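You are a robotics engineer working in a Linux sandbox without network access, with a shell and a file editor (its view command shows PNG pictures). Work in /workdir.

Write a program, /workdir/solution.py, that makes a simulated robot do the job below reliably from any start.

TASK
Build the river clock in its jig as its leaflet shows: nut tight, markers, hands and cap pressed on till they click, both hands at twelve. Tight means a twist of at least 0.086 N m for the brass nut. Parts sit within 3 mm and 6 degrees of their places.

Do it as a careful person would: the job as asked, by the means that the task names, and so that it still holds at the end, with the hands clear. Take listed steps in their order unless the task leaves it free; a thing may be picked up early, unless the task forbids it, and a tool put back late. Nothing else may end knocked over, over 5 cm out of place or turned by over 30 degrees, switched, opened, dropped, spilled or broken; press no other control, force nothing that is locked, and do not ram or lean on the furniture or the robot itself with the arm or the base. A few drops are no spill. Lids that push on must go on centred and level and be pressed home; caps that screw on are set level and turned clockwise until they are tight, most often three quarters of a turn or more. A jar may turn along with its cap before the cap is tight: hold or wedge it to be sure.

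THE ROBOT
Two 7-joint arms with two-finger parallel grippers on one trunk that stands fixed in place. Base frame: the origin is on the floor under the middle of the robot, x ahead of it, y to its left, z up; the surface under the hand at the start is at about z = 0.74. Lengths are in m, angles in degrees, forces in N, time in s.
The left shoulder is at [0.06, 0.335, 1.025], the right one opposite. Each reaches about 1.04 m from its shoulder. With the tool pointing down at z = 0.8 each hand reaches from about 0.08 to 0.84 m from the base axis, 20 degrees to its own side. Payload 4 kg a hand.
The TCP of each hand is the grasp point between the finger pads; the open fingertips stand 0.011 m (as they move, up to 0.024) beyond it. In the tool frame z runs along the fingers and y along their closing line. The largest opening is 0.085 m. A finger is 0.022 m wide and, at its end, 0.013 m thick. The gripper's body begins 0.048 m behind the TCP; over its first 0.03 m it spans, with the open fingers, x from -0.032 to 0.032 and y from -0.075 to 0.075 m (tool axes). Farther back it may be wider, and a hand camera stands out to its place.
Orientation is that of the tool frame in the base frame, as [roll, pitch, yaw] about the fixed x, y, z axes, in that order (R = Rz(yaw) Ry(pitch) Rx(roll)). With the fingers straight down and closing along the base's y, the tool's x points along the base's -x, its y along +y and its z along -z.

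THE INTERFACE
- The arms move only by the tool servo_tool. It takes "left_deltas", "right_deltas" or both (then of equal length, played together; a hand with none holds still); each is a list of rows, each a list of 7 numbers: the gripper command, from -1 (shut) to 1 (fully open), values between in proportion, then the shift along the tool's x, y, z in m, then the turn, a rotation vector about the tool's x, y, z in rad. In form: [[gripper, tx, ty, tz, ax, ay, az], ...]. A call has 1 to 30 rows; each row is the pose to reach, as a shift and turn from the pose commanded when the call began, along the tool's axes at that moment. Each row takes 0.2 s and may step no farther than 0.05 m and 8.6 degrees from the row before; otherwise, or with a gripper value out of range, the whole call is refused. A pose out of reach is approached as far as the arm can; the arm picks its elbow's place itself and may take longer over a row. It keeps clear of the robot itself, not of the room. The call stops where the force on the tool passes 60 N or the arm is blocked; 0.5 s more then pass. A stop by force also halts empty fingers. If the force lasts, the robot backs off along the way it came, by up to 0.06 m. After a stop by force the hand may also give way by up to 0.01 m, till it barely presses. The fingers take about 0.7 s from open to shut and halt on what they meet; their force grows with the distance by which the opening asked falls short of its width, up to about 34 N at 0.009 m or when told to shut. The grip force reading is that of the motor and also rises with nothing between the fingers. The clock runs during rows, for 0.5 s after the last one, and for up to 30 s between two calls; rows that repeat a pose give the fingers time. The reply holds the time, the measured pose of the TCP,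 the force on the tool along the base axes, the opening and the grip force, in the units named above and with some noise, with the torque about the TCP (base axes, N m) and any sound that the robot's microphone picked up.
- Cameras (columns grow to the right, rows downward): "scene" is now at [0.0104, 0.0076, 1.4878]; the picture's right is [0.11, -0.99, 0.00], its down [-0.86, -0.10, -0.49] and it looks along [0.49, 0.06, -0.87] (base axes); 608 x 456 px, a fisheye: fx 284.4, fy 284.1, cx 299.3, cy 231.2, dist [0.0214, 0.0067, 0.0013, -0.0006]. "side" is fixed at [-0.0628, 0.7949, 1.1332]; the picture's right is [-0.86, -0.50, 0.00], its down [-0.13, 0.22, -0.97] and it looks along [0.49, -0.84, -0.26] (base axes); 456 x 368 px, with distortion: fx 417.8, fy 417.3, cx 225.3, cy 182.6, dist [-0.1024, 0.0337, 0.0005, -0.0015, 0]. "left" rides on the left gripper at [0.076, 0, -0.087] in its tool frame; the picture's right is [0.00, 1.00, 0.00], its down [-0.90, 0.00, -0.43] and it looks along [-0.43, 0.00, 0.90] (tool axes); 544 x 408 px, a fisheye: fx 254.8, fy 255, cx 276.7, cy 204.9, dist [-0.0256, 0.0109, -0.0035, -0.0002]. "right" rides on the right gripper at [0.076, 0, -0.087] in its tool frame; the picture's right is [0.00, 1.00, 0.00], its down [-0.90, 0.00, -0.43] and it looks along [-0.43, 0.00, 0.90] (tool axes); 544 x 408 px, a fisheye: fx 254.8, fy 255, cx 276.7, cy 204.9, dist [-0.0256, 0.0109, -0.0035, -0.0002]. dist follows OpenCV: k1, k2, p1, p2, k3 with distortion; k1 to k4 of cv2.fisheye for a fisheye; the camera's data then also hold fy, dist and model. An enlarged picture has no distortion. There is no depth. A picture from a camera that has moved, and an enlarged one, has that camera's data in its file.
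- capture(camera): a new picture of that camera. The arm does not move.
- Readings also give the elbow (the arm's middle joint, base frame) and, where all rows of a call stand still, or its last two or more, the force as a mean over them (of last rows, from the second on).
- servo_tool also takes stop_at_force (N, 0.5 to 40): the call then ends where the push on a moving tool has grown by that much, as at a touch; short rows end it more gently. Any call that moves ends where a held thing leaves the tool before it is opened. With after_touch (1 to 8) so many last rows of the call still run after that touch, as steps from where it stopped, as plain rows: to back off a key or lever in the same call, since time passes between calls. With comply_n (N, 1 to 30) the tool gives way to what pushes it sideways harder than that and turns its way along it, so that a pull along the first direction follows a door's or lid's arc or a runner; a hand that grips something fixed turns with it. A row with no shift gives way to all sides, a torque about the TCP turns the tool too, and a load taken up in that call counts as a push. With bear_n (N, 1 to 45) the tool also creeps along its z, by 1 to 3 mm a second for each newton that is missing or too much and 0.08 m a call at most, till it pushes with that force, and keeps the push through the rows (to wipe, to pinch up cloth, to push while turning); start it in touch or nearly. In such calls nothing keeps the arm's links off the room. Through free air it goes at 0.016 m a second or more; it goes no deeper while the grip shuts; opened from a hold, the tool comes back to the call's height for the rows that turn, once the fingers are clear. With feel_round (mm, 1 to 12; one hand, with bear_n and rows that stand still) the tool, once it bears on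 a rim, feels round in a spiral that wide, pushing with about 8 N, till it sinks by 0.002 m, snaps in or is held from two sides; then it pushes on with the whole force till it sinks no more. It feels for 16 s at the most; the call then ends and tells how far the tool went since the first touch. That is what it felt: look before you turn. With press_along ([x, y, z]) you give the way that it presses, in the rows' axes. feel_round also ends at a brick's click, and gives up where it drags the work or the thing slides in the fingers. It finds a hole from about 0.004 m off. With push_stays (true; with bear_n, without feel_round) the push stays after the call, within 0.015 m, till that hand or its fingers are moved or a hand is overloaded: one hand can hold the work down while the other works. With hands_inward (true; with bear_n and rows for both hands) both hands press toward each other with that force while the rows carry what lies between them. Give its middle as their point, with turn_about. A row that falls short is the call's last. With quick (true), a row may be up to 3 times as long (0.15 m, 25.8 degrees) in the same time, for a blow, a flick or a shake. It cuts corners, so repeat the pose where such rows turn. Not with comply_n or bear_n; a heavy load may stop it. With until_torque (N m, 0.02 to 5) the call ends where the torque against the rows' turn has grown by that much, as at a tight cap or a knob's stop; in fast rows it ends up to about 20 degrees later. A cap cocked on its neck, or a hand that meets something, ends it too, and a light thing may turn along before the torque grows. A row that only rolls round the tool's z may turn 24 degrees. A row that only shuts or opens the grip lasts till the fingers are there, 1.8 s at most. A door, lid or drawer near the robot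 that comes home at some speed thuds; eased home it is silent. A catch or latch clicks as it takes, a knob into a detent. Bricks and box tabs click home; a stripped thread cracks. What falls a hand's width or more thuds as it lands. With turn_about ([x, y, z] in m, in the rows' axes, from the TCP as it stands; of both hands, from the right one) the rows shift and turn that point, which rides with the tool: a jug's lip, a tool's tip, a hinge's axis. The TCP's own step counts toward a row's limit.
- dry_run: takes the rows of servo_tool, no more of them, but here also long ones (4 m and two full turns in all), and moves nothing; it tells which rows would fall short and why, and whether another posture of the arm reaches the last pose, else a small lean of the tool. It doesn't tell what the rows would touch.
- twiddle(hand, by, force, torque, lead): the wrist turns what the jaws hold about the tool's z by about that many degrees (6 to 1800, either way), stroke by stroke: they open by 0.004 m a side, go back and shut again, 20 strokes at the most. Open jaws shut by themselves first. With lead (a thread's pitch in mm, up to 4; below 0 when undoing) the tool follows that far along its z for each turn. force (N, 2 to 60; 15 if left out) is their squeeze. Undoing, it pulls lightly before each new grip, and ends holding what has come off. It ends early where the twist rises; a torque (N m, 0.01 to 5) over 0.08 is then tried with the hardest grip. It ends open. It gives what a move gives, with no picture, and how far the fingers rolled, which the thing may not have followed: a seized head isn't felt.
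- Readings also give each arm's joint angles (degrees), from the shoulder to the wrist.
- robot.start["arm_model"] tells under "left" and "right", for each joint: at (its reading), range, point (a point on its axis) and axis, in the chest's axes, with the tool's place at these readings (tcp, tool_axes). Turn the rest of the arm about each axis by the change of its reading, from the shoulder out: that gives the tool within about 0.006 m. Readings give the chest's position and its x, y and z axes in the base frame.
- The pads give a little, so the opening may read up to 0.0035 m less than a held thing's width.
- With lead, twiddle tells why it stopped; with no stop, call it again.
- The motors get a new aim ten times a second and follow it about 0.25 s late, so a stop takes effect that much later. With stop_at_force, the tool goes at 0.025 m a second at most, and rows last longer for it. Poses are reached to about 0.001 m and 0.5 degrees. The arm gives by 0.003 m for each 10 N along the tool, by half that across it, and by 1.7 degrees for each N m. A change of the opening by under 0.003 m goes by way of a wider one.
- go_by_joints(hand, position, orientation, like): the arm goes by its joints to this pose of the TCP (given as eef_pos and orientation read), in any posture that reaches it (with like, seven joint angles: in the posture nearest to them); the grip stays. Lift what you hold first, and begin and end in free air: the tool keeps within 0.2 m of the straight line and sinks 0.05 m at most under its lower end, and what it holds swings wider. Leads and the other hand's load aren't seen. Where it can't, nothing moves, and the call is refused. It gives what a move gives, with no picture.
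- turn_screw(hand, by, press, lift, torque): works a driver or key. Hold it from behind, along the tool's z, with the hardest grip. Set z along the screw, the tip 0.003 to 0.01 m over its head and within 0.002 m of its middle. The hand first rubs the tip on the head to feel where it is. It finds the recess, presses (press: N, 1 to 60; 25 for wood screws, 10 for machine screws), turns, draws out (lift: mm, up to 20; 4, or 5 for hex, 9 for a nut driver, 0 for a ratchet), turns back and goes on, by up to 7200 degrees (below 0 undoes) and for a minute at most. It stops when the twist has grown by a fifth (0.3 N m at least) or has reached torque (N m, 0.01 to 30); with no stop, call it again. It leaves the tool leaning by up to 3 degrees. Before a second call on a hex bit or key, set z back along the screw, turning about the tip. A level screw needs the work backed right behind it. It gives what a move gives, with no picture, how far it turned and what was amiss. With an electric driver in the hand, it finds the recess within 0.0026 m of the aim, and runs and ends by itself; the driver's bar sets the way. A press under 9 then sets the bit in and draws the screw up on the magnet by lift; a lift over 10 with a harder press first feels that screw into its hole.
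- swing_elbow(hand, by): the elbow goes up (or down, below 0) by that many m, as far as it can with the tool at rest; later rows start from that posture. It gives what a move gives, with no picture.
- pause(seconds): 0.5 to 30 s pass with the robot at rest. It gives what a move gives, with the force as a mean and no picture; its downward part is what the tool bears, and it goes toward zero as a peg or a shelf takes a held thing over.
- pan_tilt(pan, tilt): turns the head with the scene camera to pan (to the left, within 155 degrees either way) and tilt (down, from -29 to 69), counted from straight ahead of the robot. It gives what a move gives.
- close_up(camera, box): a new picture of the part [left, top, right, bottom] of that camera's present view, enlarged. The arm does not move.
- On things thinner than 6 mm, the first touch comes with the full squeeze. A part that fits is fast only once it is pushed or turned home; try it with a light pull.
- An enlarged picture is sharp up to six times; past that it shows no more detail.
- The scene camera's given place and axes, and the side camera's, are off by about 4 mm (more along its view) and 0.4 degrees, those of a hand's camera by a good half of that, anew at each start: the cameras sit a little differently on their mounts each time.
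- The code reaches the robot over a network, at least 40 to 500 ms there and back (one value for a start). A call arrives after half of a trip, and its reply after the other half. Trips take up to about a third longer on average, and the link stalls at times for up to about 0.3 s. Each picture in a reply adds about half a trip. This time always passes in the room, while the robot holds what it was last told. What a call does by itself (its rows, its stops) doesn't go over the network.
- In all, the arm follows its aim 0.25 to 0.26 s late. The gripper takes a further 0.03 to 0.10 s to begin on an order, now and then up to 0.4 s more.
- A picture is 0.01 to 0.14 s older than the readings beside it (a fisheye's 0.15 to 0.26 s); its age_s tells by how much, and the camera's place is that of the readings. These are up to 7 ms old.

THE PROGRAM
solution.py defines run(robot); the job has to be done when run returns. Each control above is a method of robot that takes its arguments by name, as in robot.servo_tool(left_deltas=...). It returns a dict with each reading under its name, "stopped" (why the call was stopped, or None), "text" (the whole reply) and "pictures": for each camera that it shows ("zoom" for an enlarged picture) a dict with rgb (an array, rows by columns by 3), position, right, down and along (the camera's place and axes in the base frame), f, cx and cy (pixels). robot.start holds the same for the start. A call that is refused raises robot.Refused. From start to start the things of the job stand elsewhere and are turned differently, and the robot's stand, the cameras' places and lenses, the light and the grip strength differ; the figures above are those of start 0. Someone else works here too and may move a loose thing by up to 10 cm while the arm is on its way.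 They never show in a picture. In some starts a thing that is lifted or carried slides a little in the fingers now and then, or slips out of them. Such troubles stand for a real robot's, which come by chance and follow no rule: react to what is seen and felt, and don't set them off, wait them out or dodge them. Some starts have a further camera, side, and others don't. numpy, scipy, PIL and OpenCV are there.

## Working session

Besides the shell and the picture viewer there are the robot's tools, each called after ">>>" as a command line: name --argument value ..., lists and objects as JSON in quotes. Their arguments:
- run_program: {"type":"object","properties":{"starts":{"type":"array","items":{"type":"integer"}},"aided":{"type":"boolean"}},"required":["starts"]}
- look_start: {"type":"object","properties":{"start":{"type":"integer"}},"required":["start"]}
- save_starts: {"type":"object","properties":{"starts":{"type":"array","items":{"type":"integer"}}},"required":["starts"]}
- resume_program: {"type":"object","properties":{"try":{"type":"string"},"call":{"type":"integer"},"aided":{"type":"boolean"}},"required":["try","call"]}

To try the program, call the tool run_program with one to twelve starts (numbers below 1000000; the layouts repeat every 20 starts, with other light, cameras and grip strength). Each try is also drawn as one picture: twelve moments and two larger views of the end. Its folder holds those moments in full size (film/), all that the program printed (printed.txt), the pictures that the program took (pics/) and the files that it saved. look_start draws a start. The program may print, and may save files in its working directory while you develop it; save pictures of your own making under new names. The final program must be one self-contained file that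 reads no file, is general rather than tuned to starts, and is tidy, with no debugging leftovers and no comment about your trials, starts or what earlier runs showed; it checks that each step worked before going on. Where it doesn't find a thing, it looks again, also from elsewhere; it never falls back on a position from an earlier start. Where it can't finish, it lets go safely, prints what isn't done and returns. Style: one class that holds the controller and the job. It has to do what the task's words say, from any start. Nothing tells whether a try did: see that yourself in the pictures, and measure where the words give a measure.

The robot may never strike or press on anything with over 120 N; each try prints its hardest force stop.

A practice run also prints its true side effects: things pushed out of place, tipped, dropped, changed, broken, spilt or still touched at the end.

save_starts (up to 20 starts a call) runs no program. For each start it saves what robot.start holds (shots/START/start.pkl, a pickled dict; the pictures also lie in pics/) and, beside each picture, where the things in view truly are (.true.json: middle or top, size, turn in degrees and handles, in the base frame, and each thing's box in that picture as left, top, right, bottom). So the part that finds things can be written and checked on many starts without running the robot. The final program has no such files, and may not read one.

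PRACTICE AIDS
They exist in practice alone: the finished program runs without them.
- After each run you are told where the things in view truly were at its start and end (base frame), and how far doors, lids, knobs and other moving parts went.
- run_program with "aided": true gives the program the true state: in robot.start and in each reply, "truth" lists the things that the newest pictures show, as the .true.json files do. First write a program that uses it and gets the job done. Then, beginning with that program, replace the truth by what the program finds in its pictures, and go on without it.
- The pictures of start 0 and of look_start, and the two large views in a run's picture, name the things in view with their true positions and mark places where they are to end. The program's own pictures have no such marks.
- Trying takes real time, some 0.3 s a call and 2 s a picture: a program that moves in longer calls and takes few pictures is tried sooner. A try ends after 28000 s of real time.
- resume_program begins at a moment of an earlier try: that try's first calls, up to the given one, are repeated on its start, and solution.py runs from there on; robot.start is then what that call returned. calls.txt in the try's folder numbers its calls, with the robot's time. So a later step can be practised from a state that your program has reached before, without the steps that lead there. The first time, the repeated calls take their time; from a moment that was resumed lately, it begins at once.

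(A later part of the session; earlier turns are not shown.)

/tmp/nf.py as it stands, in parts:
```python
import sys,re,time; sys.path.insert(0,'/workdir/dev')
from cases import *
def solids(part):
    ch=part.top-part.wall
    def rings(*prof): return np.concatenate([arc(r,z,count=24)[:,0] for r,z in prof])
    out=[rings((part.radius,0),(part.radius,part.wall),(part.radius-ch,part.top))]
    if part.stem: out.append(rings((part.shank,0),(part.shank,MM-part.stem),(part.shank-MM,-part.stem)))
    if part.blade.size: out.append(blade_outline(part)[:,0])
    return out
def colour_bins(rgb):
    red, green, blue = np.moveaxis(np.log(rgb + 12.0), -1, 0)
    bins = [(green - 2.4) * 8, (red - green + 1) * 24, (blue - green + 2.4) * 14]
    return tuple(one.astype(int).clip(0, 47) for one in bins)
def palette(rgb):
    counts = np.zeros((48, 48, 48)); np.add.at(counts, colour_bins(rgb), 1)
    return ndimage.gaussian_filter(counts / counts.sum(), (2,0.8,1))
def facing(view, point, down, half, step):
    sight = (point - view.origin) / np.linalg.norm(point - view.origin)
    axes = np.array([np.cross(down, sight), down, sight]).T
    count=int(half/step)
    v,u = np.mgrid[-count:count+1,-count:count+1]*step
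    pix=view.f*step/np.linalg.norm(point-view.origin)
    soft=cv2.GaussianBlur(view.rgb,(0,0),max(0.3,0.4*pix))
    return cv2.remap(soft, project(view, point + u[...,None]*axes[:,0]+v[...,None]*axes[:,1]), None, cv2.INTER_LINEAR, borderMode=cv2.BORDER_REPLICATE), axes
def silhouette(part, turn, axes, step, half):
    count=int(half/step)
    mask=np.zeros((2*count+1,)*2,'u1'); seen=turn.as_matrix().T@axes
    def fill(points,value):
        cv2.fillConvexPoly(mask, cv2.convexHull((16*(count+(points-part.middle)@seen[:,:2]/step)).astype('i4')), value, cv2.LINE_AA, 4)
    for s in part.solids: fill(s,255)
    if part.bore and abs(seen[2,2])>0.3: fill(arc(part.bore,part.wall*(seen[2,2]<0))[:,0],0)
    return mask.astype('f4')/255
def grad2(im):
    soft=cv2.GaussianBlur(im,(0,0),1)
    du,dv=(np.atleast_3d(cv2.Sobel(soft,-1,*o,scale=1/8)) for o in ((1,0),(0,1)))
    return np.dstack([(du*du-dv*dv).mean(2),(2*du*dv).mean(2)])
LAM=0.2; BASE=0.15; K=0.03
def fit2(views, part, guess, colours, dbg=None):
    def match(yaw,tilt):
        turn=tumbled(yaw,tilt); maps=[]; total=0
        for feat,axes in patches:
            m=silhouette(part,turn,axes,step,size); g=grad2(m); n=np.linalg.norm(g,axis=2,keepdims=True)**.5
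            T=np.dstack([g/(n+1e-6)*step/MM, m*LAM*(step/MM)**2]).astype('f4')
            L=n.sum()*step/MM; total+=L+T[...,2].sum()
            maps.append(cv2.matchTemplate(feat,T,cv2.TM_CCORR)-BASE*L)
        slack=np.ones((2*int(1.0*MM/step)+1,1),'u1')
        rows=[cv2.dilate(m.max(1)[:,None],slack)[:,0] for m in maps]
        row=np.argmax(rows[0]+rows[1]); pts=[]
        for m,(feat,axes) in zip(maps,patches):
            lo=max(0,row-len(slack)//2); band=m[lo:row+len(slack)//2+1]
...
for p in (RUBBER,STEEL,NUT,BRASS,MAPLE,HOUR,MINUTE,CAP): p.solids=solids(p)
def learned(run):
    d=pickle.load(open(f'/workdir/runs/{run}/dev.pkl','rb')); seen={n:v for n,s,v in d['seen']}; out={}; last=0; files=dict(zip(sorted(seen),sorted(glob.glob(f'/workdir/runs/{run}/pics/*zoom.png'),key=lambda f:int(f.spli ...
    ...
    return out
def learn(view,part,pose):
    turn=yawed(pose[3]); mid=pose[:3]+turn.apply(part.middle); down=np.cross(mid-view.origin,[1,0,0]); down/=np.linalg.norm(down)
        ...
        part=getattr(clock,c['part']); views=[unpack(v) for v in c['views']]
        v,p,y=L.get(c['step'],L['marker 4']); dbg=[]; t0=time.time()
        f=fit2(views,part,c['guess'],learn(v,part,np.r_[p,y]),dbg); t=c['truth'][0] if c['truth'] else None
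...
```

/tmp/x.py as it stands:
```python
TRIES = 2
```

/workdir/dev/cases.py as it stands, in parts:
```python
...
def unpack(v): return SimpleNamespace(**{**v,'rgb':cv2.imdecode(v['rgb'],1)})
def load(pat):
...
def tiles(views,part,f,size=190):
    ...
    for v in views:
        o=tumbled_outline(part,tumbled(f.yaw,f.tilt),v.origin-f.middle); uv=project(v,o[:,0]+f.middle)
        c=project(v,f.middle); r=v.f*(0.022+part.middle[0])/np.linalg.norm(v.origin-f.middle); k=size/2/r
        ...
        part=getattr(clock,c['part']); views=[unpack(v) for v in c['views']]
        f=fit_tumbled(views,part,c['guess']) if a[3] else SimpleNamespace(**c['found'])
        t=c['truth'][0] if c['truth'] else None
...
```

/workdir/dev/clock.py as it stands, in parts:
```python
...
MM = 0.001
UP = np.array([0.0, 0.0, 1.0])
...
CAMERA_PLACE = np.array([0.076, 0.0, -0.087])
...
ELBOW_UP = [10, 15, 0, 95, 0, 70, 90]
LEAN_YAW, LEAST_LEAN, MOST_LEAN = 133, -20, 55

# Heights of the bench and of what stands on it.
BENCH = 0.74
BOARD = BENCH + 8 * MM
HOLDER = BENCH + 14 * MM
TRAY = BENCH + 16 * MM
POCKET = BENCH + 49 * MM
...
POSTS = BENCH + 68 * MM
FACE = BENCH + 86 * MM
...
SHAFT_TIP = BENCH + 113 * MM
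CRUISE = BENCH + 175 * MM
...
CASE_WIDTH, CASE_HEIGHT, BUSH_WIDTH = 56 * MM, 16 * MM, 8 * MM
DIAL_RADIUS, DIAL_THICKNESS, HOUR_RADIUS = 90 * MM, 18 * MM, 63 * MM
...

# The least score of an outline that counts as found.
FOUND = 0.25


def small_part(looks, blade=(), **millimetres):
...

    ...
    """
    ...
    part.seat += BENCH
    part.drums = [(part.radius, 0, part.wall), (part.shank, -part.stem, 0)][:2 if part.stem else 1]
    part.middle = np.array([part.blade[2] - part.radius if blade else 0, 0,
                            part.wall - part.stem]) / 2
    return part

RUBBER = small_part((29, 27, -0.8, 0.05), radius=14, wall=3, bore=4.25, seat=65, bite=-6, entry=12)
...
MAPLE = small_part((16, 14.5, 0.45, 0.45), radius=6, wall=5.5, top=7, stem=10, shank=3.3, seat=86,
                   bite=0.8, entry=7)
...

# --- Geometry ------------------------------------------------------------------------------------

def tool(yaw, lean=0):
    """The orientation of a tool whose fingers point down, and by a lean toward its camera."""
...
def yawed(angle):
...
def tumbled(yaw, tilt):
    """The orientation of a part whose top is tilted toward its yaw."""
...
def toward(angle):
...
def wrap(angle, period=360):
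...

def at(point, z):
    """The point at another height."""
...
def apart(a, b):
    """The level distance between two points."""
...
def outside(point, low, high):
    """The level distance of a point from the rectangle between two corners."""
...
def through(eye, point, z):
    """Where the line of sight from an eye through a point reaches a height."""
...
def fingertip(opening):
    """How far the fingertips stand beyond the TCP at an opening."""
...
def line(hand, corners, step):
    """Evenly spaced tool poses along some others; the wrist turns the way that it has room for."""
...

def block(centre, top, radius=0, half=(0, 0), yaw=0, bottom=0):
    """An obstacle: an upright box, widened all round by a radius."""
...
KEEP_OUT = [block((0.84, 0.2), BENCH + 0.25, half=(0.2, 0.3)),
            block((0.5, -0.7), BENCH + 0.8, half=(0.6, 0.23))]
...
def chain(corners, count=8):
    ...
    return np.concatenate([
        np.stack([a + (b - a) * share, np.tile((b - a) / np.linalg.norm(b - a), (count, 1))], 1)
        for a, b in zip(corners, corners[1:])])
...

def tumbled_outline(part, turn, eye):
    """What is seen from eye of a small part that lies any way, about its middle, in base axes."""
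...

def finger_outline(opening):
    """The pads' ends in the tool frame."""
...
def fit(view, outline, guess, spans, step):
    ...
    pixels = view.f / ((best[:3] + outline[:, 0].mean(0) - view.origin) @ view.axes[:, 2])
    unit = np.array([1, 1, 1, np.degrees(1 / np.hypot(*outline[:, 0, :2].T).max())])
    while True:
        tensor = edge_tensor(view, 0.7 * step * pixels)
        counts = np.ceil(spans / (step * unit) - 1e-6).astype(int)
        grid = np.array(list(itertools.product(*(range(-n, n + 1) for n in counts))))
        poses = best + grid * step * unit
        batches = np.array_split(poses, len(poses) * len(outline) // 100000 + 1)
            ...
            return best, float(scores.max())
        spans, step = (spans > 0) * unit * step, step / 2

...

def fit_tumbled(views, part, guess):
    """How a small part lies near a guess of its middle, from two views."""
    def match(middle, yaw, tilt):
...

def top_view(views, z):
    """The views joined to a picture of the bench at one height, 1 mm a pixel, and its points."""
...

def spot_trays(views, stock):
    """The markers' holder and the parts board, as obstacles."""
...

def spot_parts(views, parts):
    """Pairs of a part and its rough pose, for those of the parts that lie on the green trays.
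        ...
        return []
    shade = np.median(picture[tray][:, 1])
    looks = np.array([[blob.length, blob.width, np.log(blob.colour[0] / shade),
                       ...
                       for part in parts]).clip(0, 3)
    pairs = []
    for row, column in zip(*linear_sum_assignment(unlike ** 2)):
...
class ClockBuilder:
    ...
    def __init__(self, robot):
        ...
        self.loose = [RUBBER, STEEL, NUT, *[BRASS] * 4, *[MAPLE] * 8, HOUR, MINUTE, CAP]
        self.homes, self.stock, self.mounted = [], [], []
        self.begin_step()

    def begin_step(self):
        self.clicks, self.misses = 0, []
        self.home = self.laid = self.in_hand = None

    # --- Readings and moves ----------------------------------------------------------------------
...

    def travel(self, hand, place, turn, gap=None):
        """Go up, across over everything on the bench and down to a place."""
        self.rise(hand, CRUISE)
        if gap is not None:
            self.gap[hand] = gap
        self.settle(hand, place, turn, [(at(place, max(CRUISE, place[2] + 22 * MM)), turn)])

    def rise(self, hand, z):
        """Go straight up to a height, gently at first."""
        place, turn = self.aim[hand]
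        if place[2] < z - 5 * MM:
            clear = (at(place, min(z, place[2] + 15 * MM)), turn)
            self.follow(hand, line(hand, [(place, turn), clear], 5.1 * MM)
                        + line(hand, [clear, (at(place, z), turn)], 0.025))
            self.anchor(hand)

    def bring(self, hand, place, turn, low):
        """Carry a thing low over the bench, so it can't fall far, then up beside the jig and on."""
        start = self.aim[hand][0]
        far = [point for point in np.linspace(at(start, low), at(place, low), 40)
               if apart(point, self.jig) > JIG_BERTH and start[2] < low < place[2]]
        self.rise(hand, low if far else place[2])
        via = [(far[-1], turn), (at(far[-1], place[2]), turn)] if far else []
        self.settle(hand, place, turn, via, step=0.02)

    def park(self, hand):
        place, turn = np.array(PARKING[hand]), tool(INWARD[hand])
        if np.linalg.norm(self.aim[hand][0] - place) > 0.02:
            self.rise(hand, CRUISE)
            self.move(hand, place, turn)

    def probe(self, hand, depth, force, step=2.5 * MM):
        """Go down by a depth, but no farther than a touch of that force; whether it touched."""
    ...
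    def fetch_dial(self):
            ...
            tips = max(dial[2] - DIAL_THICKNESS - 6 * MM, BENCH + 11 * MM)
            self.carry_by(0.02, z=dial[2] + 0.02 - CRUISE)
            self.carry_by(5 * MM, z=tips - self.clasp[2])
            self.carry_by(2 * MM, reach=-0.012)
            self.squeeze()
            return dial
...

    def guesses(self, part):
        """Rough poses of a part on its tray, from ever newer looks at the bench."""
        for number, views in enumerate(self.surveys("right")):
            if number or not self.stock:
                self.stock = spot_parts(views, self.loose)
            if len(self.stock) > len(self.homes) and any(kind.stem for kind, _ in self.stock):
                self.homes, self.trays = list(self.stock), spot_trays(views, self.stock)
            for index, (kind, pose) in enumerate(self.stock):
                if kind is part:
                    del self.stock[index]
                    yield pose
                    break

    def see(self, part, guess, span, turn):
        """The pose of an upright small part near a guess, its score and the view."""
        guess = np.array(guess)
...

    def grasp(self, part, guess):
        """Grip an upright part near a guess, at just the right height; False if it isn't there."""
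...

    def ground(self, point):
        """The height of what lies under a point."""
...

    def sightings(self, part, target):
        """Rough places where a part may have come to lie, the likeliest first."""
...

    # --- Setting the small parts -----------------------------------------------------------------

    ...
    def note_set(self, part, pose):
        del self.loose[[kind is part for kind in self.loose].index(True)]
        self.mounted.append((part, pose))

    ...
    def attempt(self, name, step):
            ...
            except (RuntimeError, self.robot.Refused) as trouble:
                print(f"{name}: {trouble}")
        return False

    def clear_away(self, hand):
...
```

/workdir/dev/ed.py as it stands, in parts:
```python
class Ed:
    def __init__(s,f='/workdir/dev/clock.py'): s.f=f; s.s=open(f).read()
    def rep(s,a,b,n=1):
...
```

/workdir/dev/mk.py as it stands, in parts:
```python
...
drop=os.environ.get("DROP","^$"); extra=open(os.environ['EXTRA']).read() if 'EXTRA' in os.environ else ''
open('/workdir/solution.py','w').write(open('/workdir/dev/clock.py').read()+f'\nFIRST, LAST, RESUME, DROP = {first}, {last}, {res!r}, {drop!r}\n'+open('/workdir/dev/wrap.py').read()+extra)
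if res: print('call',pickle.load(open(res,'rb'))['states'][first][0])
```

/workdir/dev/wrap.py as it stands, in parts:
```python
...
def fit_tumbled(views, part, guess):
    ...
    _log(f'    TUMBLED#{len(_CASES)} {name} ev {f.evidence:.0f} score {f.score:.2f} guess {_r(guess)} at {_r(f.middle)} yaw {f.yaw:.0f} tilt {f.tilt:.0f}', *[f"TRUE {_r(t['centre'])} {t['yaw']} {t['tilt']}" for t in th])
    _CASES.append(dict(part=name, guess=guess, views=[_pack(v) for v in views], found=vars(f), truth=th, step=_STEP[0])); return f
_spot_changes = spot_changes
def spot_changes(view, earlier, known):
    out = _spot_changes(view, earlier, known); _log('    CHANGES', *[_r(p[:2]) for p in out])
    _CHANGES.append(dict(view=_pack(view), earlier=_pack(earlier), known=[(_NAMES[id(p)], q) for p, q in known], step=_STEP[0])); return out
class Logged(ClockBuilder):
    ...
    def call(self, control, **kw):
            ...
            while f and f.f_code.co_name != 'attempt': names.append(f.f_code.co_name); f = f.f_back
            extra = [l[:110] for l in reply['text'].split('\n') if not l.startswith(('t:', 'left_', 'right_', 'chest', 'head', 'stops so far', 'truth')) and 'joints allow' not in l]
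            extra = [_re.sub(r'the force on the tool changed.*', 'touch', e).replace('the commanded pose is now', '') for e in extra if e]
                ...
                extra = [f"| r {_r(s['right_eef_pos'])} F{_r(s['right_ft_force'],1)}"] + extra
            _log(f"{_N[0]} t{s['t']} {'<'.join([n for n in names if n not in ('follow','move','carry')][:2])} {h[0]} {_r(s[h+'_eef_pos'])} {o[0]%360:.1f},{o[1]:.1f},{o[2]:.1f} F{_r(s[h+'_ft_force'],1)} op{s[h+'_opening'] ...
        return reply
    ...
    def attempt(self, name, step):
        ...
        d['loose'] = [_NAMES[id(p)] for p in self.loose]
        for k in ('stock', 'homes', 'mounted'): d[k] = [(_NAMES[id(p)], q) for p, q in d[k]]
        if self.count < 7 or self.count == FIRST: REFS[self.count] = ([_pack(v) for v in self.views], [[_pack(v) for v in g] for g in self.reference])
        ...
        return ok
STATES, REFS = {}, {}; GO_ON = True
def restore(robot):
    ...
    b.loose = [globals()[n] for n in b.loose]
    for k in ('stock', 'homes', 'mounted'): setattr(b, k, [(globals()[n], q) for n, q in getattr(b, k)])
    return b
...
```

View /workdir/runs/039_start4/pics/000_scene.png

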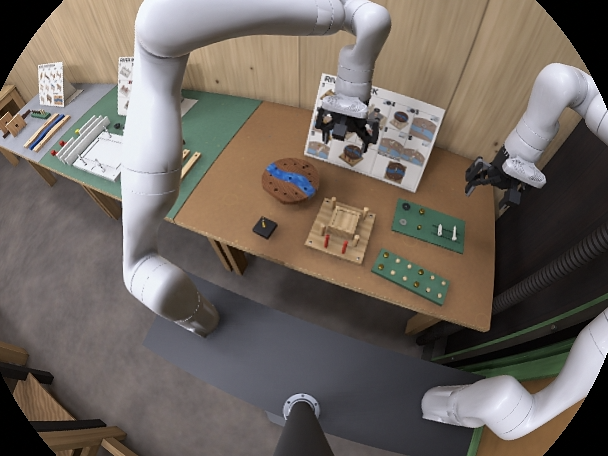

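```bash
cd /workdir; cp dev/clock.py dev/clock_v3.py; cat dev/ed.py; cat > /tmp/e.py <<'E'
import sys; sys.path.insert(0,'/workdir/dev')
from ed import Ed
e=Ed('/workdir/dev/clock.py')
e.rep('''LEAN_YAW, LEAST_LEAN, MOST_LEAN = 133, -20, 55
''','''SHOULDER, UPPER_ARM, FOREARM, WRIST = np.array([0.06, -0.335, 1.025]), 0.421, 0.314, 0.31
ELBOW_BOUND = -0.36
LEAN_YAW, LEAST_LEAN, MOST_LEAN = 124, -20, 66
''')
e.rep('''    part.drums = [(part.radius, 0, part.wall), (part.shank, -part.stem, 0)][:2 if part.stem else 1]
    part.middle = np.array([part.blade[2] - part.radius if blade else 0, 0,
                            part.wall - part.stem]) / 2
''','''    part.middle = np.array([part.blade[2] - part.radius if blade else 0, 0,
                            part.top - part.stem]) / 2
''')
e.rep('''def block(centre''','''def strain(place, turn):
    """How hard a pose is for the right arm: too far, too near, or with an awkward wrist."""
    fingers = turn.apply(UP)
    span = place - WRIST * fingers - SHOULDER
    length, way = np.linalg.norm(span), unit(span)
    along = min((length ** 2 + UPPER_ARM ** 2 - FOREARM ** 2) / (2 * length), UPPER_ARM)
    elbow = along * way + np.sqrt(UPPER_ARM ** 2 - along ** 2) * unit(UP - way[2] * way)
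    bend = np.degrees(np.arccos(unit(span - elbow) @ fingers))
    lean = np.degrees(np.arccos(min(1, -fingers[2])))
    return (max(0, length - 0.71, 0.28 - length) / MM + max(0, bend - 108, min(lean, 42 - bend))
            + max(0, ELBOW_BOUND + 0.02 - SHOULDER[1] - elbow[1]) / MM)


def block(centre''')
e.rep('''def at(point, z):''','''def unit(vector):
    return vector / np.linalg.norm(vector)


def at(point, z):''')
e.rep('''    unit = np.array([1, 1, 1, np.degrees(1 / np.hypot(*outline[:, 0, :2].T).max())])''','''    scale = np.array([1, 1, 1, np.degrees(1 / np.hypot(*outline[:, 0, :2].T).max())])''')
e.rep('(step * unit) - 1e-6','(step * scale) - 1e-6'); e.rep('grid * step * unit','grid * step * scale'); e.rep('(spans > 0) * unit * step','(spans > 0) * scale * step')
e.rep('''np.tile((b - a) / np.linalg.norm(b - a), (count, 1))''','''np.tile(unit(b - a), (count, 1))''')
e.span('def tumbled_outline(','def finger_outline(','''def solids(part):
    """Points that span each convex piece of a small part, about its middle."""
    profiles = [[(part.radius, 0), (part.radius, part.wall),
                 (part.radius + part.wall - part.top, part.top)]]
    if part.stem:
        profiles.append([(part.shank, 0), (part.shank, MM - part.stem),
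                         (part.shank - MM, -part.stem)])
    pieces = [np.concatenate([arc(*ring, count=24) for ring in rings]) for rings in profiles]
    if part.blade.size:
        pieces.append(blade_outline(part))
    return [piece[:, 0] - part.middle for piece in pieces]


''')
e.span('def fit_tumbled(','def top_view(','''def colour_bins(rgb):
    """The brightness and hues of pixels, as indices into a palette."""
    red, green, blue = np.moveaxis(np.log(rgb + 12.0), -1, 0)
    bins = [(green - 2.4) * 8, (red - green + 1) * 24, (blue - green + 2.4) * 14]
    return tuple(one.astype(int).clip(0, 47) for one in bins)


def palette(rgb):
    """How common each colour is among some pixels."""
    counts = np.zeros((48, 48, 48))
    np.add.at(counts, colour_bins(rgb), 1)
    return ndimage.gaussian_filter(counts / counts.sum(), (2, 0.8, 1))


def facing(view, point, down, half, step):
    """What a view shows within half of a point, square to the line of sight, a step a pixel."""
    sight, count = unit(point - view.origin), int(half / step)
    axes = np.array([np.cross(down, sight), down, sight]).T
    rows, columns = np.mgrid[-count:count + 1, -count:count + 1] * step
    points = point + np.dstack([columns, rows]) @ axes[:, :2].T
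    pixels = view.f * step / np.linalg.norm(point - view.origin)
    soft = cv2.GaussianBlur(view.rgb, (0, 0), max(0.3, 0.4 * pixels))
    rgb = cv2.remap(soft, project(view, points), None, cv2.INTER_LINEAR,
                    borderMode=cv2.BORDER_REPLICATE)
    return SimpleNamespace(rgb=rgb, points=points, axes=axes)


def silhouette(pieces, axes, half, step):
    """The share of each pixel that convex pieces cover when they are seen along some axes."""
    count = int(half / step)
    mask = np.zeros((2 * count + 1, 2 * count + 1), "u1")
    for piece in pieces:
        corners = cv2.convexHull((16 * (count + piece @ axes[:, :2] / step)).astype("i4"))
        cv2.fillConvexPoly(mask, corners, 255, cv2.LINE_AA, 4)
    return mask.astype("f4") / 255


def part_mask(part, pieces, axes, half, step):
    """The silhouette of a small part's pieces without the mouth of its bore."""
    mask = silhouette(pieces, axes, half, step)
    if part.bore and abs(axes[2, 2]) > 0.3:
        mouth = arc(part.bore, part.wall * (axes[2, 2] < 0))[:, 0] - part.middle
        mask *= 1 - silhouette([mouth], axes, half, step)
    return mask


def part_palette(view, part, pose):
    """The colours of an upright part's head or hub in a view."""
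    middle = pose[:3] + yawed(pose[3]).apply(part.middle)
    sizes = (0.035, 0.3 * MM)
    patch = facing(view, middle, unit(np.cross(middle - view.origin, [1, 0, 0])), *sizes)
    mask = part_mask(part, solids(part)[:1], yawed(-pose[3]).as_matrix() @ patch.axes, *sizes)
    return palette(patch.rgb[cv2.erode(mask, np.ones((5, 5))) > 0.9])


def edge_ways(picture):
    """The direction of a picture's edges, as a unit vector at twice its angle, and their strength."""
    soft = cv2.GaussianBlur(picture, (0, 0), 1)
    du, dv = (np.atleast_3d(cv2.Sobel(soft, -1, *order, scale=1 / 8)) for order in ((1, 0), (0, 1)))
    doubled = np.dstack([(du * du - dv * dv).mean(2), (2 * du * dv).mean(2)])
    square = np.linalg.norm(doubled, axis=2, keepdims=True)
    return doubled / (square + 1e-12), np.sqrt(square)


def covered(view, points, known):
    """Which points are in line of sight with known parts, given as pairs with their poses."""
    hidden = np.zeros(points.shape[:-1], bool)
    for part, pose in known:
        behind = through(view.origin, points, pose[2] + part.top / 2)
        hidden |= beside(part_block(part, pose), behind) < 3 * MM
    return hidden


def fit_tumbled(views, part, colours, guess, known):
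    """How a small part of some colours lies near a guess of its middle, from two views.

    Its silhouette is matched with the edges and the colours of both views at once. They are turned
    so that the part has to be in the same row in both.
    """
    def features(view, common):
        patch = facing(view, guess, down, size + span, step)
        own, other = (shares[colour_bins(patch.rgb)] for shares in (colours + 1e-6, common))
        ways, strength = edge_ways(np.log(patch.rgb.astype("f4") + 12))
        likeness = (own - other) / (own + other) * colours.any()
        patch.layers = np.dstack([ways * strength / (strength + 0.03), likeness]).astype("f4")
        patch.layers[covered(view, patch.points, known)] = 0
        return patch

    def match(yaw, tilt):
        turn, maps, best = tumbled(yaw, tilt), [], 0
        for patch in patches:
            mask = part_mask(part, pieces, turn.as_matrix().T @ patch.axes, size, step)
            ways, strength = edge_ways(mask)
            length, area = strength * step / MM, 0.2 * mask * (step / MM) ** 2
            template = np.dstack([ways * length, area]).astype("f4")
            agreement = cv2.matchTemplate(patch.layers, template, cv2.TM_CCORR)
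            maps.append(agreement - 0.15 * length.sum())
            best += length.sum() + area.sum()
        slack = int(MM / step)
        rows = sum(ndimage.maximum_filter1d(one.max(1), 2 * slack + 1) for one in maps)
        near = np.abs(np.arange(len(rows)) - rows.argmax())[:, None] <= slack
        spots, slopes = [], []
        for view, patch, one in zip(views, patches, maps):
            peak = np.unravel_index(np.where(near, one, -np.inf).argmax(), one.shape)
            spot = patch.points[tuple(np.add(peak, len(mask) // 2))]
            spots.append(through(view.origin, spot, guess[2]))
            slopes.append((view.origin - spot) / (view.origin - spot)[2])
        gap, closing = spots[0] - spots[1], slopes[0] - slopes[1]
        middle = np.mean(spots, 0) - (gap @ closing) / (closing @ closing) * np.mean(slopes, 0)
        return SimpleNamespace(evidence=rows.max(), score=rows.max() / best, yaw=yaw, tilt=tilt,
                               middle=middle, origin=middle - turn.apply(part.middle),
                               up=turn.apply(UP))

    pieces, commons = solids(part), [palette(view.rgb[::3, ::3]) for view in views]
    size = np.linalg.norm(np.concatenate(pieces), axis=1).max() + 3 * MM
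    if part.blade.size:
        turns = list(itertools.product(range(0, 360, 10), (-30, -15, 0, 15, 30)))
    else:
        turns = [(yaw, tilt) for tilt in range(0, 91 if part.bore else 181, 18)
                 for yaw in (range(0, 360, 15) if tilt % 180 else [0])]
    for step, span in ((0.8 * MM, 0.022), (0.6 * MM, 4 * MM), (0.3 * MM, 3 * MM)):
        down = unit(np.cross(*(guess - view.origin for view in views)))
        patches = [features(view, common) for view, common in zip(views, commons)]
        found = max((match(*turn) for turn in turns), key=lambda one: one.evidence)
        guess = found.middle
        if span < 0.01:
            turns = list(itertools.product(found.yaw + np.arange(-8, 9, 4),
                                           found.tilt + np.arange(-12, 13, 6)))
    return found


''')
e.span('def spot_trays(','def spot_parts(','''def spot_trays(views):
    """The markers' holder and the parts board, as obstacles."""
    picture, points = top_view(views, HOLDER)
    green = ndimage.binary_fill_holes(tray_green(picture))
    return [block(tray.centre, HOLDER if tray.width < 110 else BOARD, yaw=tray.yaw,
                  half=(tray.length * MM / 2, tray.width * MM / 2))
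            for tray in sorted(blobs(green, picture, points, 8000, 70000), key=lambda b: b.width)]


def unlikeness(part, blob, shade, sizes=4):
    """How unlike a part a patch of a top view is; shade is the green of the trays there."""
    looks = [blob.length, blob.width, *np.log(blob.colour[0] / np.array([shade, blob.colour[2]]))]
    return np.linalg.norm((looks - part.looks) / [sizes, sizes, 0.3, 0.3])


def spot_changes(view, earlier, known):
    """Patches that a view shows and an earlier one from there didn't, other than known parts."""
    (picture, points), (before, _) = top_view([view], TRAY), top_view([earlier], TRAY)
    now, then = (cv2.GaussianBlur(np.log(one + 12), (0, 0), 1) for one in (picture, before))
    near = np.ones((3, 3), "u1")
    change = np.maximum(now - cv2.dilate(then, near), cv2.erode(then, near) - now).max(-1)
    mask = (change > 0.12) & ~tray_green(picture) & (picture[..., 1] > 1) & (before[..., 1] > 1)
    mask[mask] = ~covered(view, points[mask], known)
    return blobs(ndimage.binary_closing(mask, near), picture, points, 40, 2500)


def tray_shade(views):
    picture, _ = top_view(views, TRAY)
    return np.median(np.r_[picture[tray_green(picture)][:, 1], 100])


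''')
e.span('''    shade = np.median(picture[tray][:, 1])''','''    pairs = []''','''    shade = tray_shade(views)
    unlike = np.array([[min(3, unlikeness(part, blob, shade)) for blob in found] for part in parts])
''')
e.rep('''        self.homes, self.stock, self.mounted = [], [], []
''','''        self.stock, self.mounted = [], []
        self.colours = {id(part): np.zeros((48, 48, 48)) for part in self.loose}
''')
e.rep('''        self.clicks, self.misses = 0, []
        self.home = self.laid = self.in_hand = None
''','''        self.clicks = self.failures = self.examined = 0
        self.home = self.laid = self.in_hand = None
        self.lifted, self.misses = False, []
''')
e.span('    def travel(','    def bring(','''    def travel(self, hand, place, turn, gap=None):
        """Go up, across over everything on the bench and down to a place."""
        self.rise(hand, CRUISE)
        self.lean(hand, 0)
        if gap is not None:
            self.gap[hand] = gap
        over = at(place, max(CRUISE, place[2] + 22 * MM))
        _, pitch, yaw = turn.as_euler("xyz", degrees=True)
        if abs(pitch) > 5:
            self.move(hand, over, tool(yaw))
            self.lean(hand, -pitch)
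        self.settle(hand, place, turn, [(over, turn)])

    def lean(self, hand, lean):
        """Bring the tool to a lean bit by bit, and keep the elbow from swinging out meanwhile."""
        place, turn = self.aim[hand]
        _, pitch, yaw = turn.as_euler("xyz", degrees=True)
        for now in np.linspace(-pitch, lean, int((abs(lean + pitch) + 9) / 14) + 1)[1:]:
            self.move(hand, place, tool(yaw, now))
            if self.state[f"{hand}_elbow"][1] < ELBOW_BOUND:
                self.call("swing_elbow", hand=hand, by=0.06)

    def rise(self, hand, z):
        """Go straight up to a height, gently at first."""
        place, turn = self.aim[hand]
        if place[2] < z - 5 * MM:
            clear = (at(place, min(z, place[2] + 15 * MM)), turn)
            self.follow(hand, line(hand, [(place, turn), clear], 5.1 * MM)
                        + line(hand, [clear, (at(place, z), turn)], 0.025))
            self.anchor(hand)

''')
e.rep('''            self.rise(hand, CRUISE)
            self.move(hand, place, turn)
''','''            self.rise(hand, CRUISE)
            self.lean(hand, 0)
            self.move(hand, place, turn)
''')
e.rep('''            self.carry_by(0.02, z=dial[2] + 0.02 - CRUISE)
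''','''            self.carry_by(0.02, z=dial[2] + 0.02 - CRUISE)
            if apart(self.see_dial(dial, 0.015), dial) > 4.5 * MM:
                raise RuntimeError("it has been moved")
''')
e.span('    def guesses(','    def see(','''    def guesses(self, part):
        """Rough poses of a part on its tray, from ever newer looks at the bench."""
        for number, views in enumerate(self.surveys("right")):
            if number == 0 and self.failures:
                continue
            if number or not self.stock:
                self.stock, self.trays = spot_parts(views, self.loose), spot_trays(views)
            for index, (kind, pose) in enumerate(self.stock):
                if kind is part:
                    del self.stock[index]
                    self.home = pose[:3]
                    yield pose
                    break

''')
e.span('    def grasp(','    def ground(','''    def pinch(self, width=None):
        """Shut the right fingers with their tips borne on the ground, to catch a thin part too."""
        self.move("right", self.aim["right"][0] + self.aim["right"][1].apply(1.5 * MM * UP))
        self.take("right", width)

    def grasp(self, part, guess):
        """Grip an upright part near a guess, at just the right height; False if it isn't there."""
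        width = 2 * part.radius
        self.travel("right", guess[:3] + 0.055 * UP, tool(guess[3]), width + 0.011)
        pose, score, view = self.see(part, guess, 0.01, 12)
        face = project(view, placed(arc(0.75 * part.radius, part.wall), pose[None])[:, :, 0])
        face = cv2.remap(view.rgb, face, None, cv2.INTER_LINEAR)
        if score < FOUND or tray_green(face).mean() > 0.6:
            return False
        self.colours[id(part)] += part_palette(view, part, pose)
        place, shut = pose[:3] + (part.bite + fingertip(width)) * UP, partial(self.take, "right")
        for _ in range(5):
            if not self.settle("right", place, tool(pose[3]), stop_at_force=4):
                if self.height("right") > place[2] - min(part.bite, 0) + 2.5 * MM:
                    raise RuntimeError("the fingers met something on their way down")
                shut = self.pinch
                break
            if np.linalg.norm((self.pose("right")[0] - place) * [0.4, 0.4, 1]) < 0.8 * MM:
                break
            self.anchor("right", place + 3 * MM * UP)
        shut(width)
        self.note_held(pose[:3])
        self.misses = []
        return True

    def note_held(self, origin):
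        tcp, turn = self.pose("right")
        self.in_hand = turn.inv().apply(origin - tcp) * [1, 0, 1]
        self.lifted, self.laid = True, None

    def obtain(self, part, target):
        """Get a part into the fingers; False if it turns out to be on its target already."""
        if self.clicks:
            return False
        if not self.lifted and self.failures < 2:
            if any(self.grasp(part, guess) for guess in self.guesses(part)):
                return True
        return self.retrieve(part, target)

    # --- A small part that has gone astray -------------------------------------------------------

    def obstacles(self):
        """What stands on the bench by now."""
        def on_jig(x, y):
            return self.jig[:3] + yawed(self.jig[3]).apply([x, y, 0]) * MM

        blocks = [block(on_jig(-9.5, 0), TRAY, half=(90 * MM, 85 * MM), yaw=self.jig[3]),
                  block(self.jig, POCKET + 5 * MM, half=(38 * MM, 38 * MM), yaw=self.jig[3]),
                  block(self.jig, RUBBER.seat, half=(28 * MM, 28 * MM), yaw=self.jig[3]),
                  block(self.axis, SHAFT_TIP, BUSH_WIDTH / 2, bottom=RUBBER.seat), *self.trays]
        blocks += [block(on_jig(x, y), POSTS, 7 * MM) for x in (-49.5, 49.5) for y in (-49.5, 49.5)]
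        blocks += [block(on_jig(-84, y), POSTS + 11 * MM, 5 * MM) for y in (-26, 26)]
        blocks += [part_block(part, pose) for part, pose in self.stock + self.mounted]
        if self.twelve is not None:
            blocks.append(block(self.axis, FACE, DIAL_RADIUS, bottom=FACE - DIAL_THICKNESS))
        return blocks

''')
e.span('    def sightings(','    # --- Setting the small parts','''    def follow_trays(self, part):
        """Take stock anew, less a part that is astray, if the head sees that a tray has moved."""
        before, self.trays = self.trays, spot_trays(self.views)
        if len(before) != len(self.trays) or any(
                apart(old.centre, new.centre) > 6 * MM for old, new in zip(before, self.trays)):
            self.stock = spot_parts(self.views, without(self.loose, part))

    def sightings(self, part, seat):
        """Rough places where the middle of a part may have come to lie, the likeliest first."""
        if self.laid is not None:
            yield self.laid
        home = seat if self.home is None else self.home + part.middle
        way = np.linspace(home, seat, 20)
        for number, (earlier, views) in enumerate(zip(self.reference, self.rounds())):
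            if number == 0:
                self.follow_trays(part)
            places, obstacles, shade = [], self.obstacles(), tray_shade(views)
            for view, before in zip(views, earlier):
                for blob in spot_changes(view, before, self.mounted + self.stock):
                    heights = np.arange(SHAFT_TIP, BENCH, -MM)[:, None]
                    sight = through(view.origin, blob.centre, heights)
                    free = np.cumsum(overlap(obstacles, sight) > 2.5 * MM) == 0
                    place = sight[max(0, free.sum() - 7)]
                    astray = min(apart(place, one) for one in way) / 0.03
                    places.append((astray + unlikeness(part, blob, shade, 10), place))
            places.sort(key=lambda pair: pair[0])
            yield from (place for doubt, place in places[:3] if doubt < 6)
            if number == 0:
                yield from (seat + part.entry / 2 * UP, home)
            yield from (place for _, place in places[:6])

    def examine(self, part, guess, known):
        """Look at a place from two sides, clear of the dial, and fit a part to what is there."""
        def stations(way, near):
            eyes = [at(guess, CRUISE - CAMERA_PLACE[2]) + reach * toward(way)
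                    for reach in (near, near + 0.13)]
            return [(eye, (way + 90) % 180) for eye in eyes]

        def cost(option):
            total = option[1] / 10 + abs(wrap(option[0] - 60 * self.examined)) / 1e5
            for eye, yaw in stations(*option):
                total += outside(eye, (0.33, -0.25), (0.6, 0.3))
                total += strain(eye - tool(yaw).apply(CAMERA_PLACE), tool(yaw)) * 5 * MM
                total += sum(max(0, DIAL_RADIUS + 0.015 - apart(through(eye, guess, z), self.axis))
                             for z in (FACE - DIAL_THICKNESS, FACE) if z > guess[2] + 0.01)
            return total

        option = min(itertools.product(range(0, 360, 30), (-0.05, 0, 0.05, 0.1)), key=cost)
        self.examined += 1
        views = [self.look_from("right", eye, yaw, guess, 0.04 + part.middle[0], 0.03)
                 for eye, yaw in stations(*option)]
        colours = self.colours[id(part)]
        return fit_tumbled(views, part, colours / max(colours.sum(), 1), guess, known)

    def search(self, part, target):
        """How and where a part lies."""
        seat, seen = target[:3] + yawed(target[3]).apply(part.middle), []
        for guess in self.sightings(part, seat):
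            if all(np.linalg.norm(guess - other) > 8 * MM for other in seen):
                seen.append(guess)
                known = self.stock + self.mounted * (apart(guess, seat) > 8 * MM)
                found = self.examine(part, guess, known)
                below = apart(found.origin, target) < 4 * MM and found.origin[2] < part.seat - 5 * MM
                if found.score > FOUND and not below:
                    self.laid = found.middle
                    return found
        self.laid = None
        raise RuntimeError("it isn't to be seen")

    def grips(self, part, found):
        """Ways to take a part; the cheapest let the tool stand it up by a change of its lean."""
        head = found.origin + part.wall / 2 * found.up
        under = part.wall / 2 * abs(found.up[2]) + part.radius * np.hypot(*found.up[:2])
        ground = self.ground(found.middle)
        aloft = head[2] - under - ground > 4 * MM
        floor = head[2] - under - MM if aloft else ground
        above = max(head[2] - floor, under)
        most = 25 if part.blade.size else MOST_LEAN
        for turned, lean, aside in itertools.product(range(0, 360, 15), range(-40, 51, 10),
                                                     np.arange(-7, 8, 3.5) * MM):
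            yaw = 45 + wrap(found.yaw + turned - 45)
            sin, cos = np.sin(np.radians(lean)), np.cos(np.radians(lean))
            depth = (above - 11 * MM * abs(sin) - aside * sin) / cos
            turn = tool(yaw, lean)
            up = turn.inv().apply(found.up)
            upright = np.degrees(np.arctan2(up[0], -up[2]))
            later = np.clip(upright, LEAST_LEAN, most) if abs(up[1]) < 0.6 else 0
            if part.blade.size:
                askew = abs(np.sin(np.radians(turned))) + (90 < turned < 270) / 8
            elif found.up[2] > STANDS:
                askew = abs(np.cos(np.radians(turned))) * np.hypot(*found.up[:2]) / 2
            else:
                askew = min(abs(up[1]), 0.5)
            cost = (150 * askew + min(abs(upright - later), 30 + abs(upright - later) / 3)
                    + abs(lean) / 3 + abs(yaw - 90) / 30 + abs(aside) / MM
                    + 8 * max(0, min(3 * MM, under) - depth) / MM)
            yield SimpleNamespace(
                cost=cost, turn=turn, yaw=yaw, later=later, aloft=aloft,
                plain=lean == 0 and abs(aside) < MM,
                tips=at(head, floor + above) - turn.apply([aside, 0, -depth]),
                gap=max(2 * part.radius, (part.top + part.stem) * abs(up[1])) + 0.011)

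    def plan_grip(self, part, found):
        """The best grip for which the gripper has room all the way in and the arm has reach."""
        obstacles, best = self.obstacles() + KEEP_OUT, None
        for grip in sorted(self.grips(part, found), key=lambda grip: grip.cost):
            if best and grip.cost > best.cost:
                break
            back = grip.turn.apply(-UP)
            way = grip.tips + np.array([min(out, 0.07) * back + max(0, out - 0.07) * UP
                                        for out in np.arange(0, 0.13, 0.014)])
            hull = way[:, None] + grip.turn.apply(gripper_hull(grip.gap))
            tcps = [way[0] + 0.024 * back, at(way[-1] + 0.024 * back, CRUISE)]
            grip.cost += (40 * max(0, overlap(obstacles, hull).max() / MM - 1)
                          + 6 * max(strain(tcp, grip.turn) for tcp in tcps)
                          + 60 * sum(apart(miss.tips, grip.tips) < 0.01
                                     and abs(wrap(miss.yaw - grip.yaw)) < 20
                                     for miss in self.misses))
            if best is None or grip.cost < best.cost:
                best = grip
        return best

    def pick_up(self, part, found, grip):
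        """Take a part however it lies; False if a light pull doesn't move it."""
        back = grip.turn.apply(-UP)
        place = grip.tips + fingertip(2 * part.radius) * back
        self.travel("right", place + 0.07 * back, grip.turn, grip.gap)
        try:
            if self.move("right", place + 0.012 * back, step=5 * MM, stop_at_force=4):
                self.move("right", place - 3 * MM * back * (not grip.aloft), step=2 * MM,
                          stop_at_force=4)
            if (self.pose("right")[0] - place) @ back > 5 * MM:
                raise RuntimeError("the fingers met something on their way down")
            self.pinch() if part.wall < 4 * MM else self.take("right")
            self.note_held(found.origin)
            self.anchor("right", self.pose("right")[0])
            free = self.shift("right", 8 * MM * back, 1.5 * MM, stop_at_force=5)
            if not self.holds("right"):
                raise RuntimeError("it slipped out of the fingers")
            if not free:
                self.grip("right", grip.gap)
            return free
        finally:
            self.move("right", place + 0.07 * back, step=0.01)

    def lay_down(self, part, lean=0):
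        """Set the held part down, with the tool at a lean, on a flat place that has room."""
        if part is RUBBER:
            rest, lean = self.vacated, max(lean, 0)
        elif part.blade.size and self.trays:
            rest = at(self.trays[0].centre, self.trays[0].top)
        else:
            rest = at(self.axis, FACE) + 0.043 * toward(self.twelve - 45)
        turn = tool(60 if part is RUBBER else LEAN_YAW, lean)
        self.travel("right", rest + (part.stem + 0.018) * UP - turn.apply(self.in_hand), turn)
        if not self.holds("right"):
            raise RuntimeError("it slipped out of the fingers")
        self.probe("right", 0.035, 3, 1.5 * MM)
        self.grip("right", self.state["right_opening"] + 0.01)
        self.shift("right", turn.apply(-0.025 * UP) + 0.02 * UP, 6 * MM)
        self.laid, self.misses = rest + 7 * MM * UP + turn.apply([part.middle[0], 0, 0]), []

    def retrieve(self, part, target):
        """Find a part again, stand it up and grip it; False if it is on its target."""
        if self.holds("right"):
            self.lay_down(part)
        for _ in range(4):
            found = self.search(part, target)
            upright = found.up[2] > STANDS
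            arrived = (upright and apart(found.origin, target) < 3 * MM
                       and found.origin[2] < part.seat + part.entry + 3 * MM
                       and not (part.blade.size and abs(wrap(found.yaw - target[3])) > 3))
            grip = self.plan_grip(part, found)
            self.misses.append(grip)
            if arrived and len(self.misses) == 1:
                return False
            levels = [self.ground(found.middle) + part.stem]
            levels += [TRAY for tray in self.trays if beside(tray, found.origin) < 0]
            level = min(levels, key=lambda z: abs(z - found.origin[2] - MM))
            if (upright and grip.plain and abs(level - found.origin[2]) < 6 * MM
                    and len(self.misses) < 3):
                yaw = 45 + wrap(found.yaw - 45) if part.blade.size else grip.yaw
                if self.grasp(part, np.r_[at(found.origin, level), yaw]):
                    return True
            if self.pick_up(part, found, grip):
                self.lay_down(part, grip.later)
            elif arrived:
                return False
        raise RuntimeError("it won't stand up")

''')
e.rep('''# The least score of an outline that counts as found.
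FOUND = 0.25
''','''# The least score of an outline that counts as found; the cosine of a tilt that counts as upright.
FOUND = 0.25
STANDS = 0.94
''')
e.rep('''# --- Geometry ---''','''def without(parts, part):
    """A list of parts with one less of a kind."""
    index = [kind is part for kind in parts].index(True)
    return parts[:index] + parts[index + 1:]


# --- Geometry ---''')
e.rep('''        del self.loose[[kind is part for kind in self.loose].index(True)]
''','''        self.loose = without(self.loose, part)
''')
e.rep('''                print(f"{name}: {trouble}")
''','''                print(f"{name}: {trouble}")
                self.failures += 1
''')
e.save()
w=Ed('/workdir/dev/wrap.py')
w.rep('''def fit_tumbled(views, part, guess):
    f = _fit_tumbled(views, part, guess)''','''def fit_tumbled(views, part, colours, guess, known):
    f = _fit_tumbled(views, part, colours, guess, known)''')
w.rep("truth=th, step=_STEP[0]))","truth=th, step=_STEP[0], colours=colours.astype('f2'), known=[(_NAMES[id(p)], q) for p, q in known]))")
w.rep("*[_r(p[:2]) for p in out])","*[_r(p.centre[:2]) for p in out][:8])")
w.rep("for k in ('stock', 'homes', 'mounted'): d[k] = [(_NAMES[id(p)], q) for p, q in d[k]]","for k in ('stock', 'mounted'): d[k] = [(_NAMES[id(p)], q) for p, q in d[k]]\n        d['colours'] = {_NAMES[k]: c.astype('f2') if c.any() else 0 for k, c in self.colours.items()}")
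w.rep("for k in ('stock', 'homes', 'mounted'): setattr","b.colours = {id(globals()[k]): np.zeros((48, 48, 48)) + c for k, c in b.colours.items()}\n    for k in ('stock', 'mounted'): setattr")
w.rep("'stops so far', 'truth'))","'stops so far', 'truth', 'hardest'))")
w.rep("if s['right_elbow'][1] < -0.4 else","if s['right_elbow'][1] < -0.36 else")
w.rep("GO_ON = True","GO_ON = False")
w.save()
c=Ed('/workdir/dev/cases.py')
c.rep("o=tumbled_outline(part,tumbled(f.yaw,f.tilt),v.origin-f.middle); uv=project(v,o[:,0]+f.middle)","hs=[cv2.convexHull(project(v,tumbled(f.yaw,f.tilt).apply(s)+f.middle))[:,0] for s in solids(part)]; uv=np.concatenate(hs).repeat(2,0)")
c.rep("fit_tumbled(views,part,c['guess'])","fit_tumbled(views,part,c['colours'].astype(float),c['guess'],[(getattr(clock,n),q) for n,q in c['known']])")
c.save()
E
python3 /tmp/e.py && cat > /tmp/b.py <<'E'
import sys; sys.path.insert(0,'/workdir/dev'); 
src=open('/tmp/nf.py').read(); a=src.index('def learned'); b=src.index('def learn(')
import re,time; from cases import *; exec(src[a:b])
L=learned('039_start4')
for i,c in enumerate(load('039_start4')):
    if i not in (0,1,3,4,9,14,20,25): continue
    part=getattr(clock,c['part']); views=[unpack(v) for v in c['views']]
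    v,p,y=L[c['step']] if part is not MAPLE else L['marker 4']; t0=time.time()
    f=fit_tumbled(views,part,part_palette(v,part,np.r_[p,y]),c['guess'],[]); t=c['truth'][0]
    print(i,c['part'],round(f.score,2),f.yaw,f.tilt,t['tilt'],np.round((f.middle-t['centre'])*1000,1),round(time.time()-t0,1))
d=pickle.load(open('/workdir/runs/039_start4/dev.pkl','rb'))
for k in (0,18,27):
    vs=[unpack(c['view']) for c in d['changes'][k:k+3]]; print([(t.centre.round(3),t.top,t.half.round(3)) for t in spot_trays(vs)], tray_shade(vs))
E
python3 /tmp/b.py
```

```text
class Ed:
    def __init__(s,f='/workdir/dev/clock.py'): s.f=f; s.s=open(f).read()
    def rep(s,a,b,n=1):
        assert s.s.count(a)==n,(a,s.s.count(a)); s.s=s.s.replace(a,b)
    def span(s,a,b,new):
        i=s.s.index(a); j=s.s.index(b,i); s.s=s.s[:i]+new+s.s[j:]
    def save(s): compile(s.s,s.f,'exec'); open(s.f,'w').write(s.s)
0 RUBBER 0.66 8 6 0 [-0.2 -0.2 -0.9] 6.0
1 STEEL 0.34 278 6 0 [ 0.8 -0.  -2.6] 5.3
3 BRASS 0.31 -4 180 180 [ 1.7 -0.7 -3. ] 8.4
4 BRASS 0.37 131 78 71 [ 0.8 -0.2 -1.3] 8.5
9 BRASS 0.41 270 54 52 [ 0.3 -0.3 -2. ] 8.4
14 MAPLE 0.59 8 -6 0 [ 0.9 -0.4 -3.1] 8.3
20 MAPLE 0.47 60 78 74 [ 0.3  0.2 -2.2] 8.2
25 MAPLE 0.53 165 72 74 [ 0.1  0.2 -3.8] 8.1
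[(array([ 0.379, -0.171]), 0.754, array([0.117, 0.043])), (array([ 0.578, -0.201]), 0.748, array([0.126, 0.067]))] 99.0
[(array([ 0.378, -0.171]), 0.754, array([0.117, 0.043])), (array([ 0.578, -0.201]), 0.748, array([0.126, 0.067]))] 100.0
[(array([ 0.373, -0.144]), 0.754, array([0.117, 0.043])), (array([ 0.578, -0.201]), 0.748, array([0.126, 0.067]))] 101.0
```

```bash
cd /workdir; cat >> /tmp/b.py <<'E'
import cProfile,pstats
cProfile.run("fit_tumbled(views,part,part_palette(v,part,np.r_[p,y]),c['guess'],[])",'/tmp/p'); pstats.Stats('/tmp/p').sort_stats('tottime').print_stats(8)
E
sed -i 's/not in (0,1,3,4,9,14,20,25)/not in (25,)/' /tmp/b.py; python3 /tmp/b.py | tail -18 | cut -c1-150; uptime
```

```text
Mon Dec 21 12:27:08 2026    /tmp/p

         138436 function calls in 9.480 seconds

   Ordered by: internal time
   List reduced from 136 to 8 due to restriction <8>

   ncalls  tottime  percall  cumtime  percall filename:lineno(function)
      922    8.520    0.009    8.520    0.009 {matchTemplate}
      461    0.206    0.000    9.395    0.020 /workdir/dev/clock.py:478(match)
     8336    0.120    0.000    0.120    0.000 {method 'reduce' of 'numpy.ufunc' objects}
      928    0.055    0.000    0.296    0.000 /workdir/dev/clock.py:445(edge_ways)
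      935    0.048    0.000    0.048    0.000 {GaussianBlur}
      923    0.046    0.000    0.102    0.000 /workdir/dev/clock.py:417(silhouette)
     1856    0.035    0.000    0.035    0.000 {Sobel}


 12:27:08 up  6:07,  0 users,  load average: 0.72, 0.35, 0.25
```

```bash
cd /workdir; python3 - <<'E'
import cv2,numpy as np,time
for n,k in ((89,35),(59,47),(140,85)):
    A=np.random.rand(n,n,3).astype('f4'); T=np.random.rand(k,k,3).astype('f4')
    def tm(f):
        t=time.time()
        for _ in range(30): r=f()
        return round((time.time()-t)/30*1000,2)
    FA=np.fft.rfft2(A,axes=(0,1))
    print(tm(lambda:cv2.matchTemplate(A,T,cv2.TM_CCORR)), tm(lambda:sum(cv2.matchTemplate(a,t,cv2.TM_CCORR) for a,t in zip(cv2.split(A),cv2.split(T)))), tm(lambda:np.fft.irfft2((FA*np.fft.rfft2(T,(n,n),axes=(0,1)).conj()).sum(2),(n,n))))
E
```

```text
10.44 0.61 1.09
7.78 7.77 0.67
16.53 20.36 2.07
```

```bash
cd /workdir; python3 - <<'E'
import sys; sys.path.insert(0,'/workdir/dev')
from ed import Ed
e=Ed()
e.rep("agreement = cv2.matchTemplate(patch.layers, template, cv2.TM_CCORR)\n            maps.append(agreement - 0.15 * length.sum())","agreement = signal.fftconvolve(patch.layers, template[::-1, ::-1], \"valid\", (0, 1))\n            maps.append(agreement.sum(2) - 0.15 * length.sum())")
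e.rep("from scipy import ndimage\n","from scipy import ndimage, signal\n")
e.save()
E
python3 /tmp/b.py | head -1; echo "TRIES = 4" > /tmp/x.py; EXTRA=/tmp/x.py DROP='washer|nut|marker|hand|cap' python3 dev/mk.py 0 -
```

```text
25 MAPLE 0.53 165 72 74 [ 0.1  0.2 -3.8] 1.6
```

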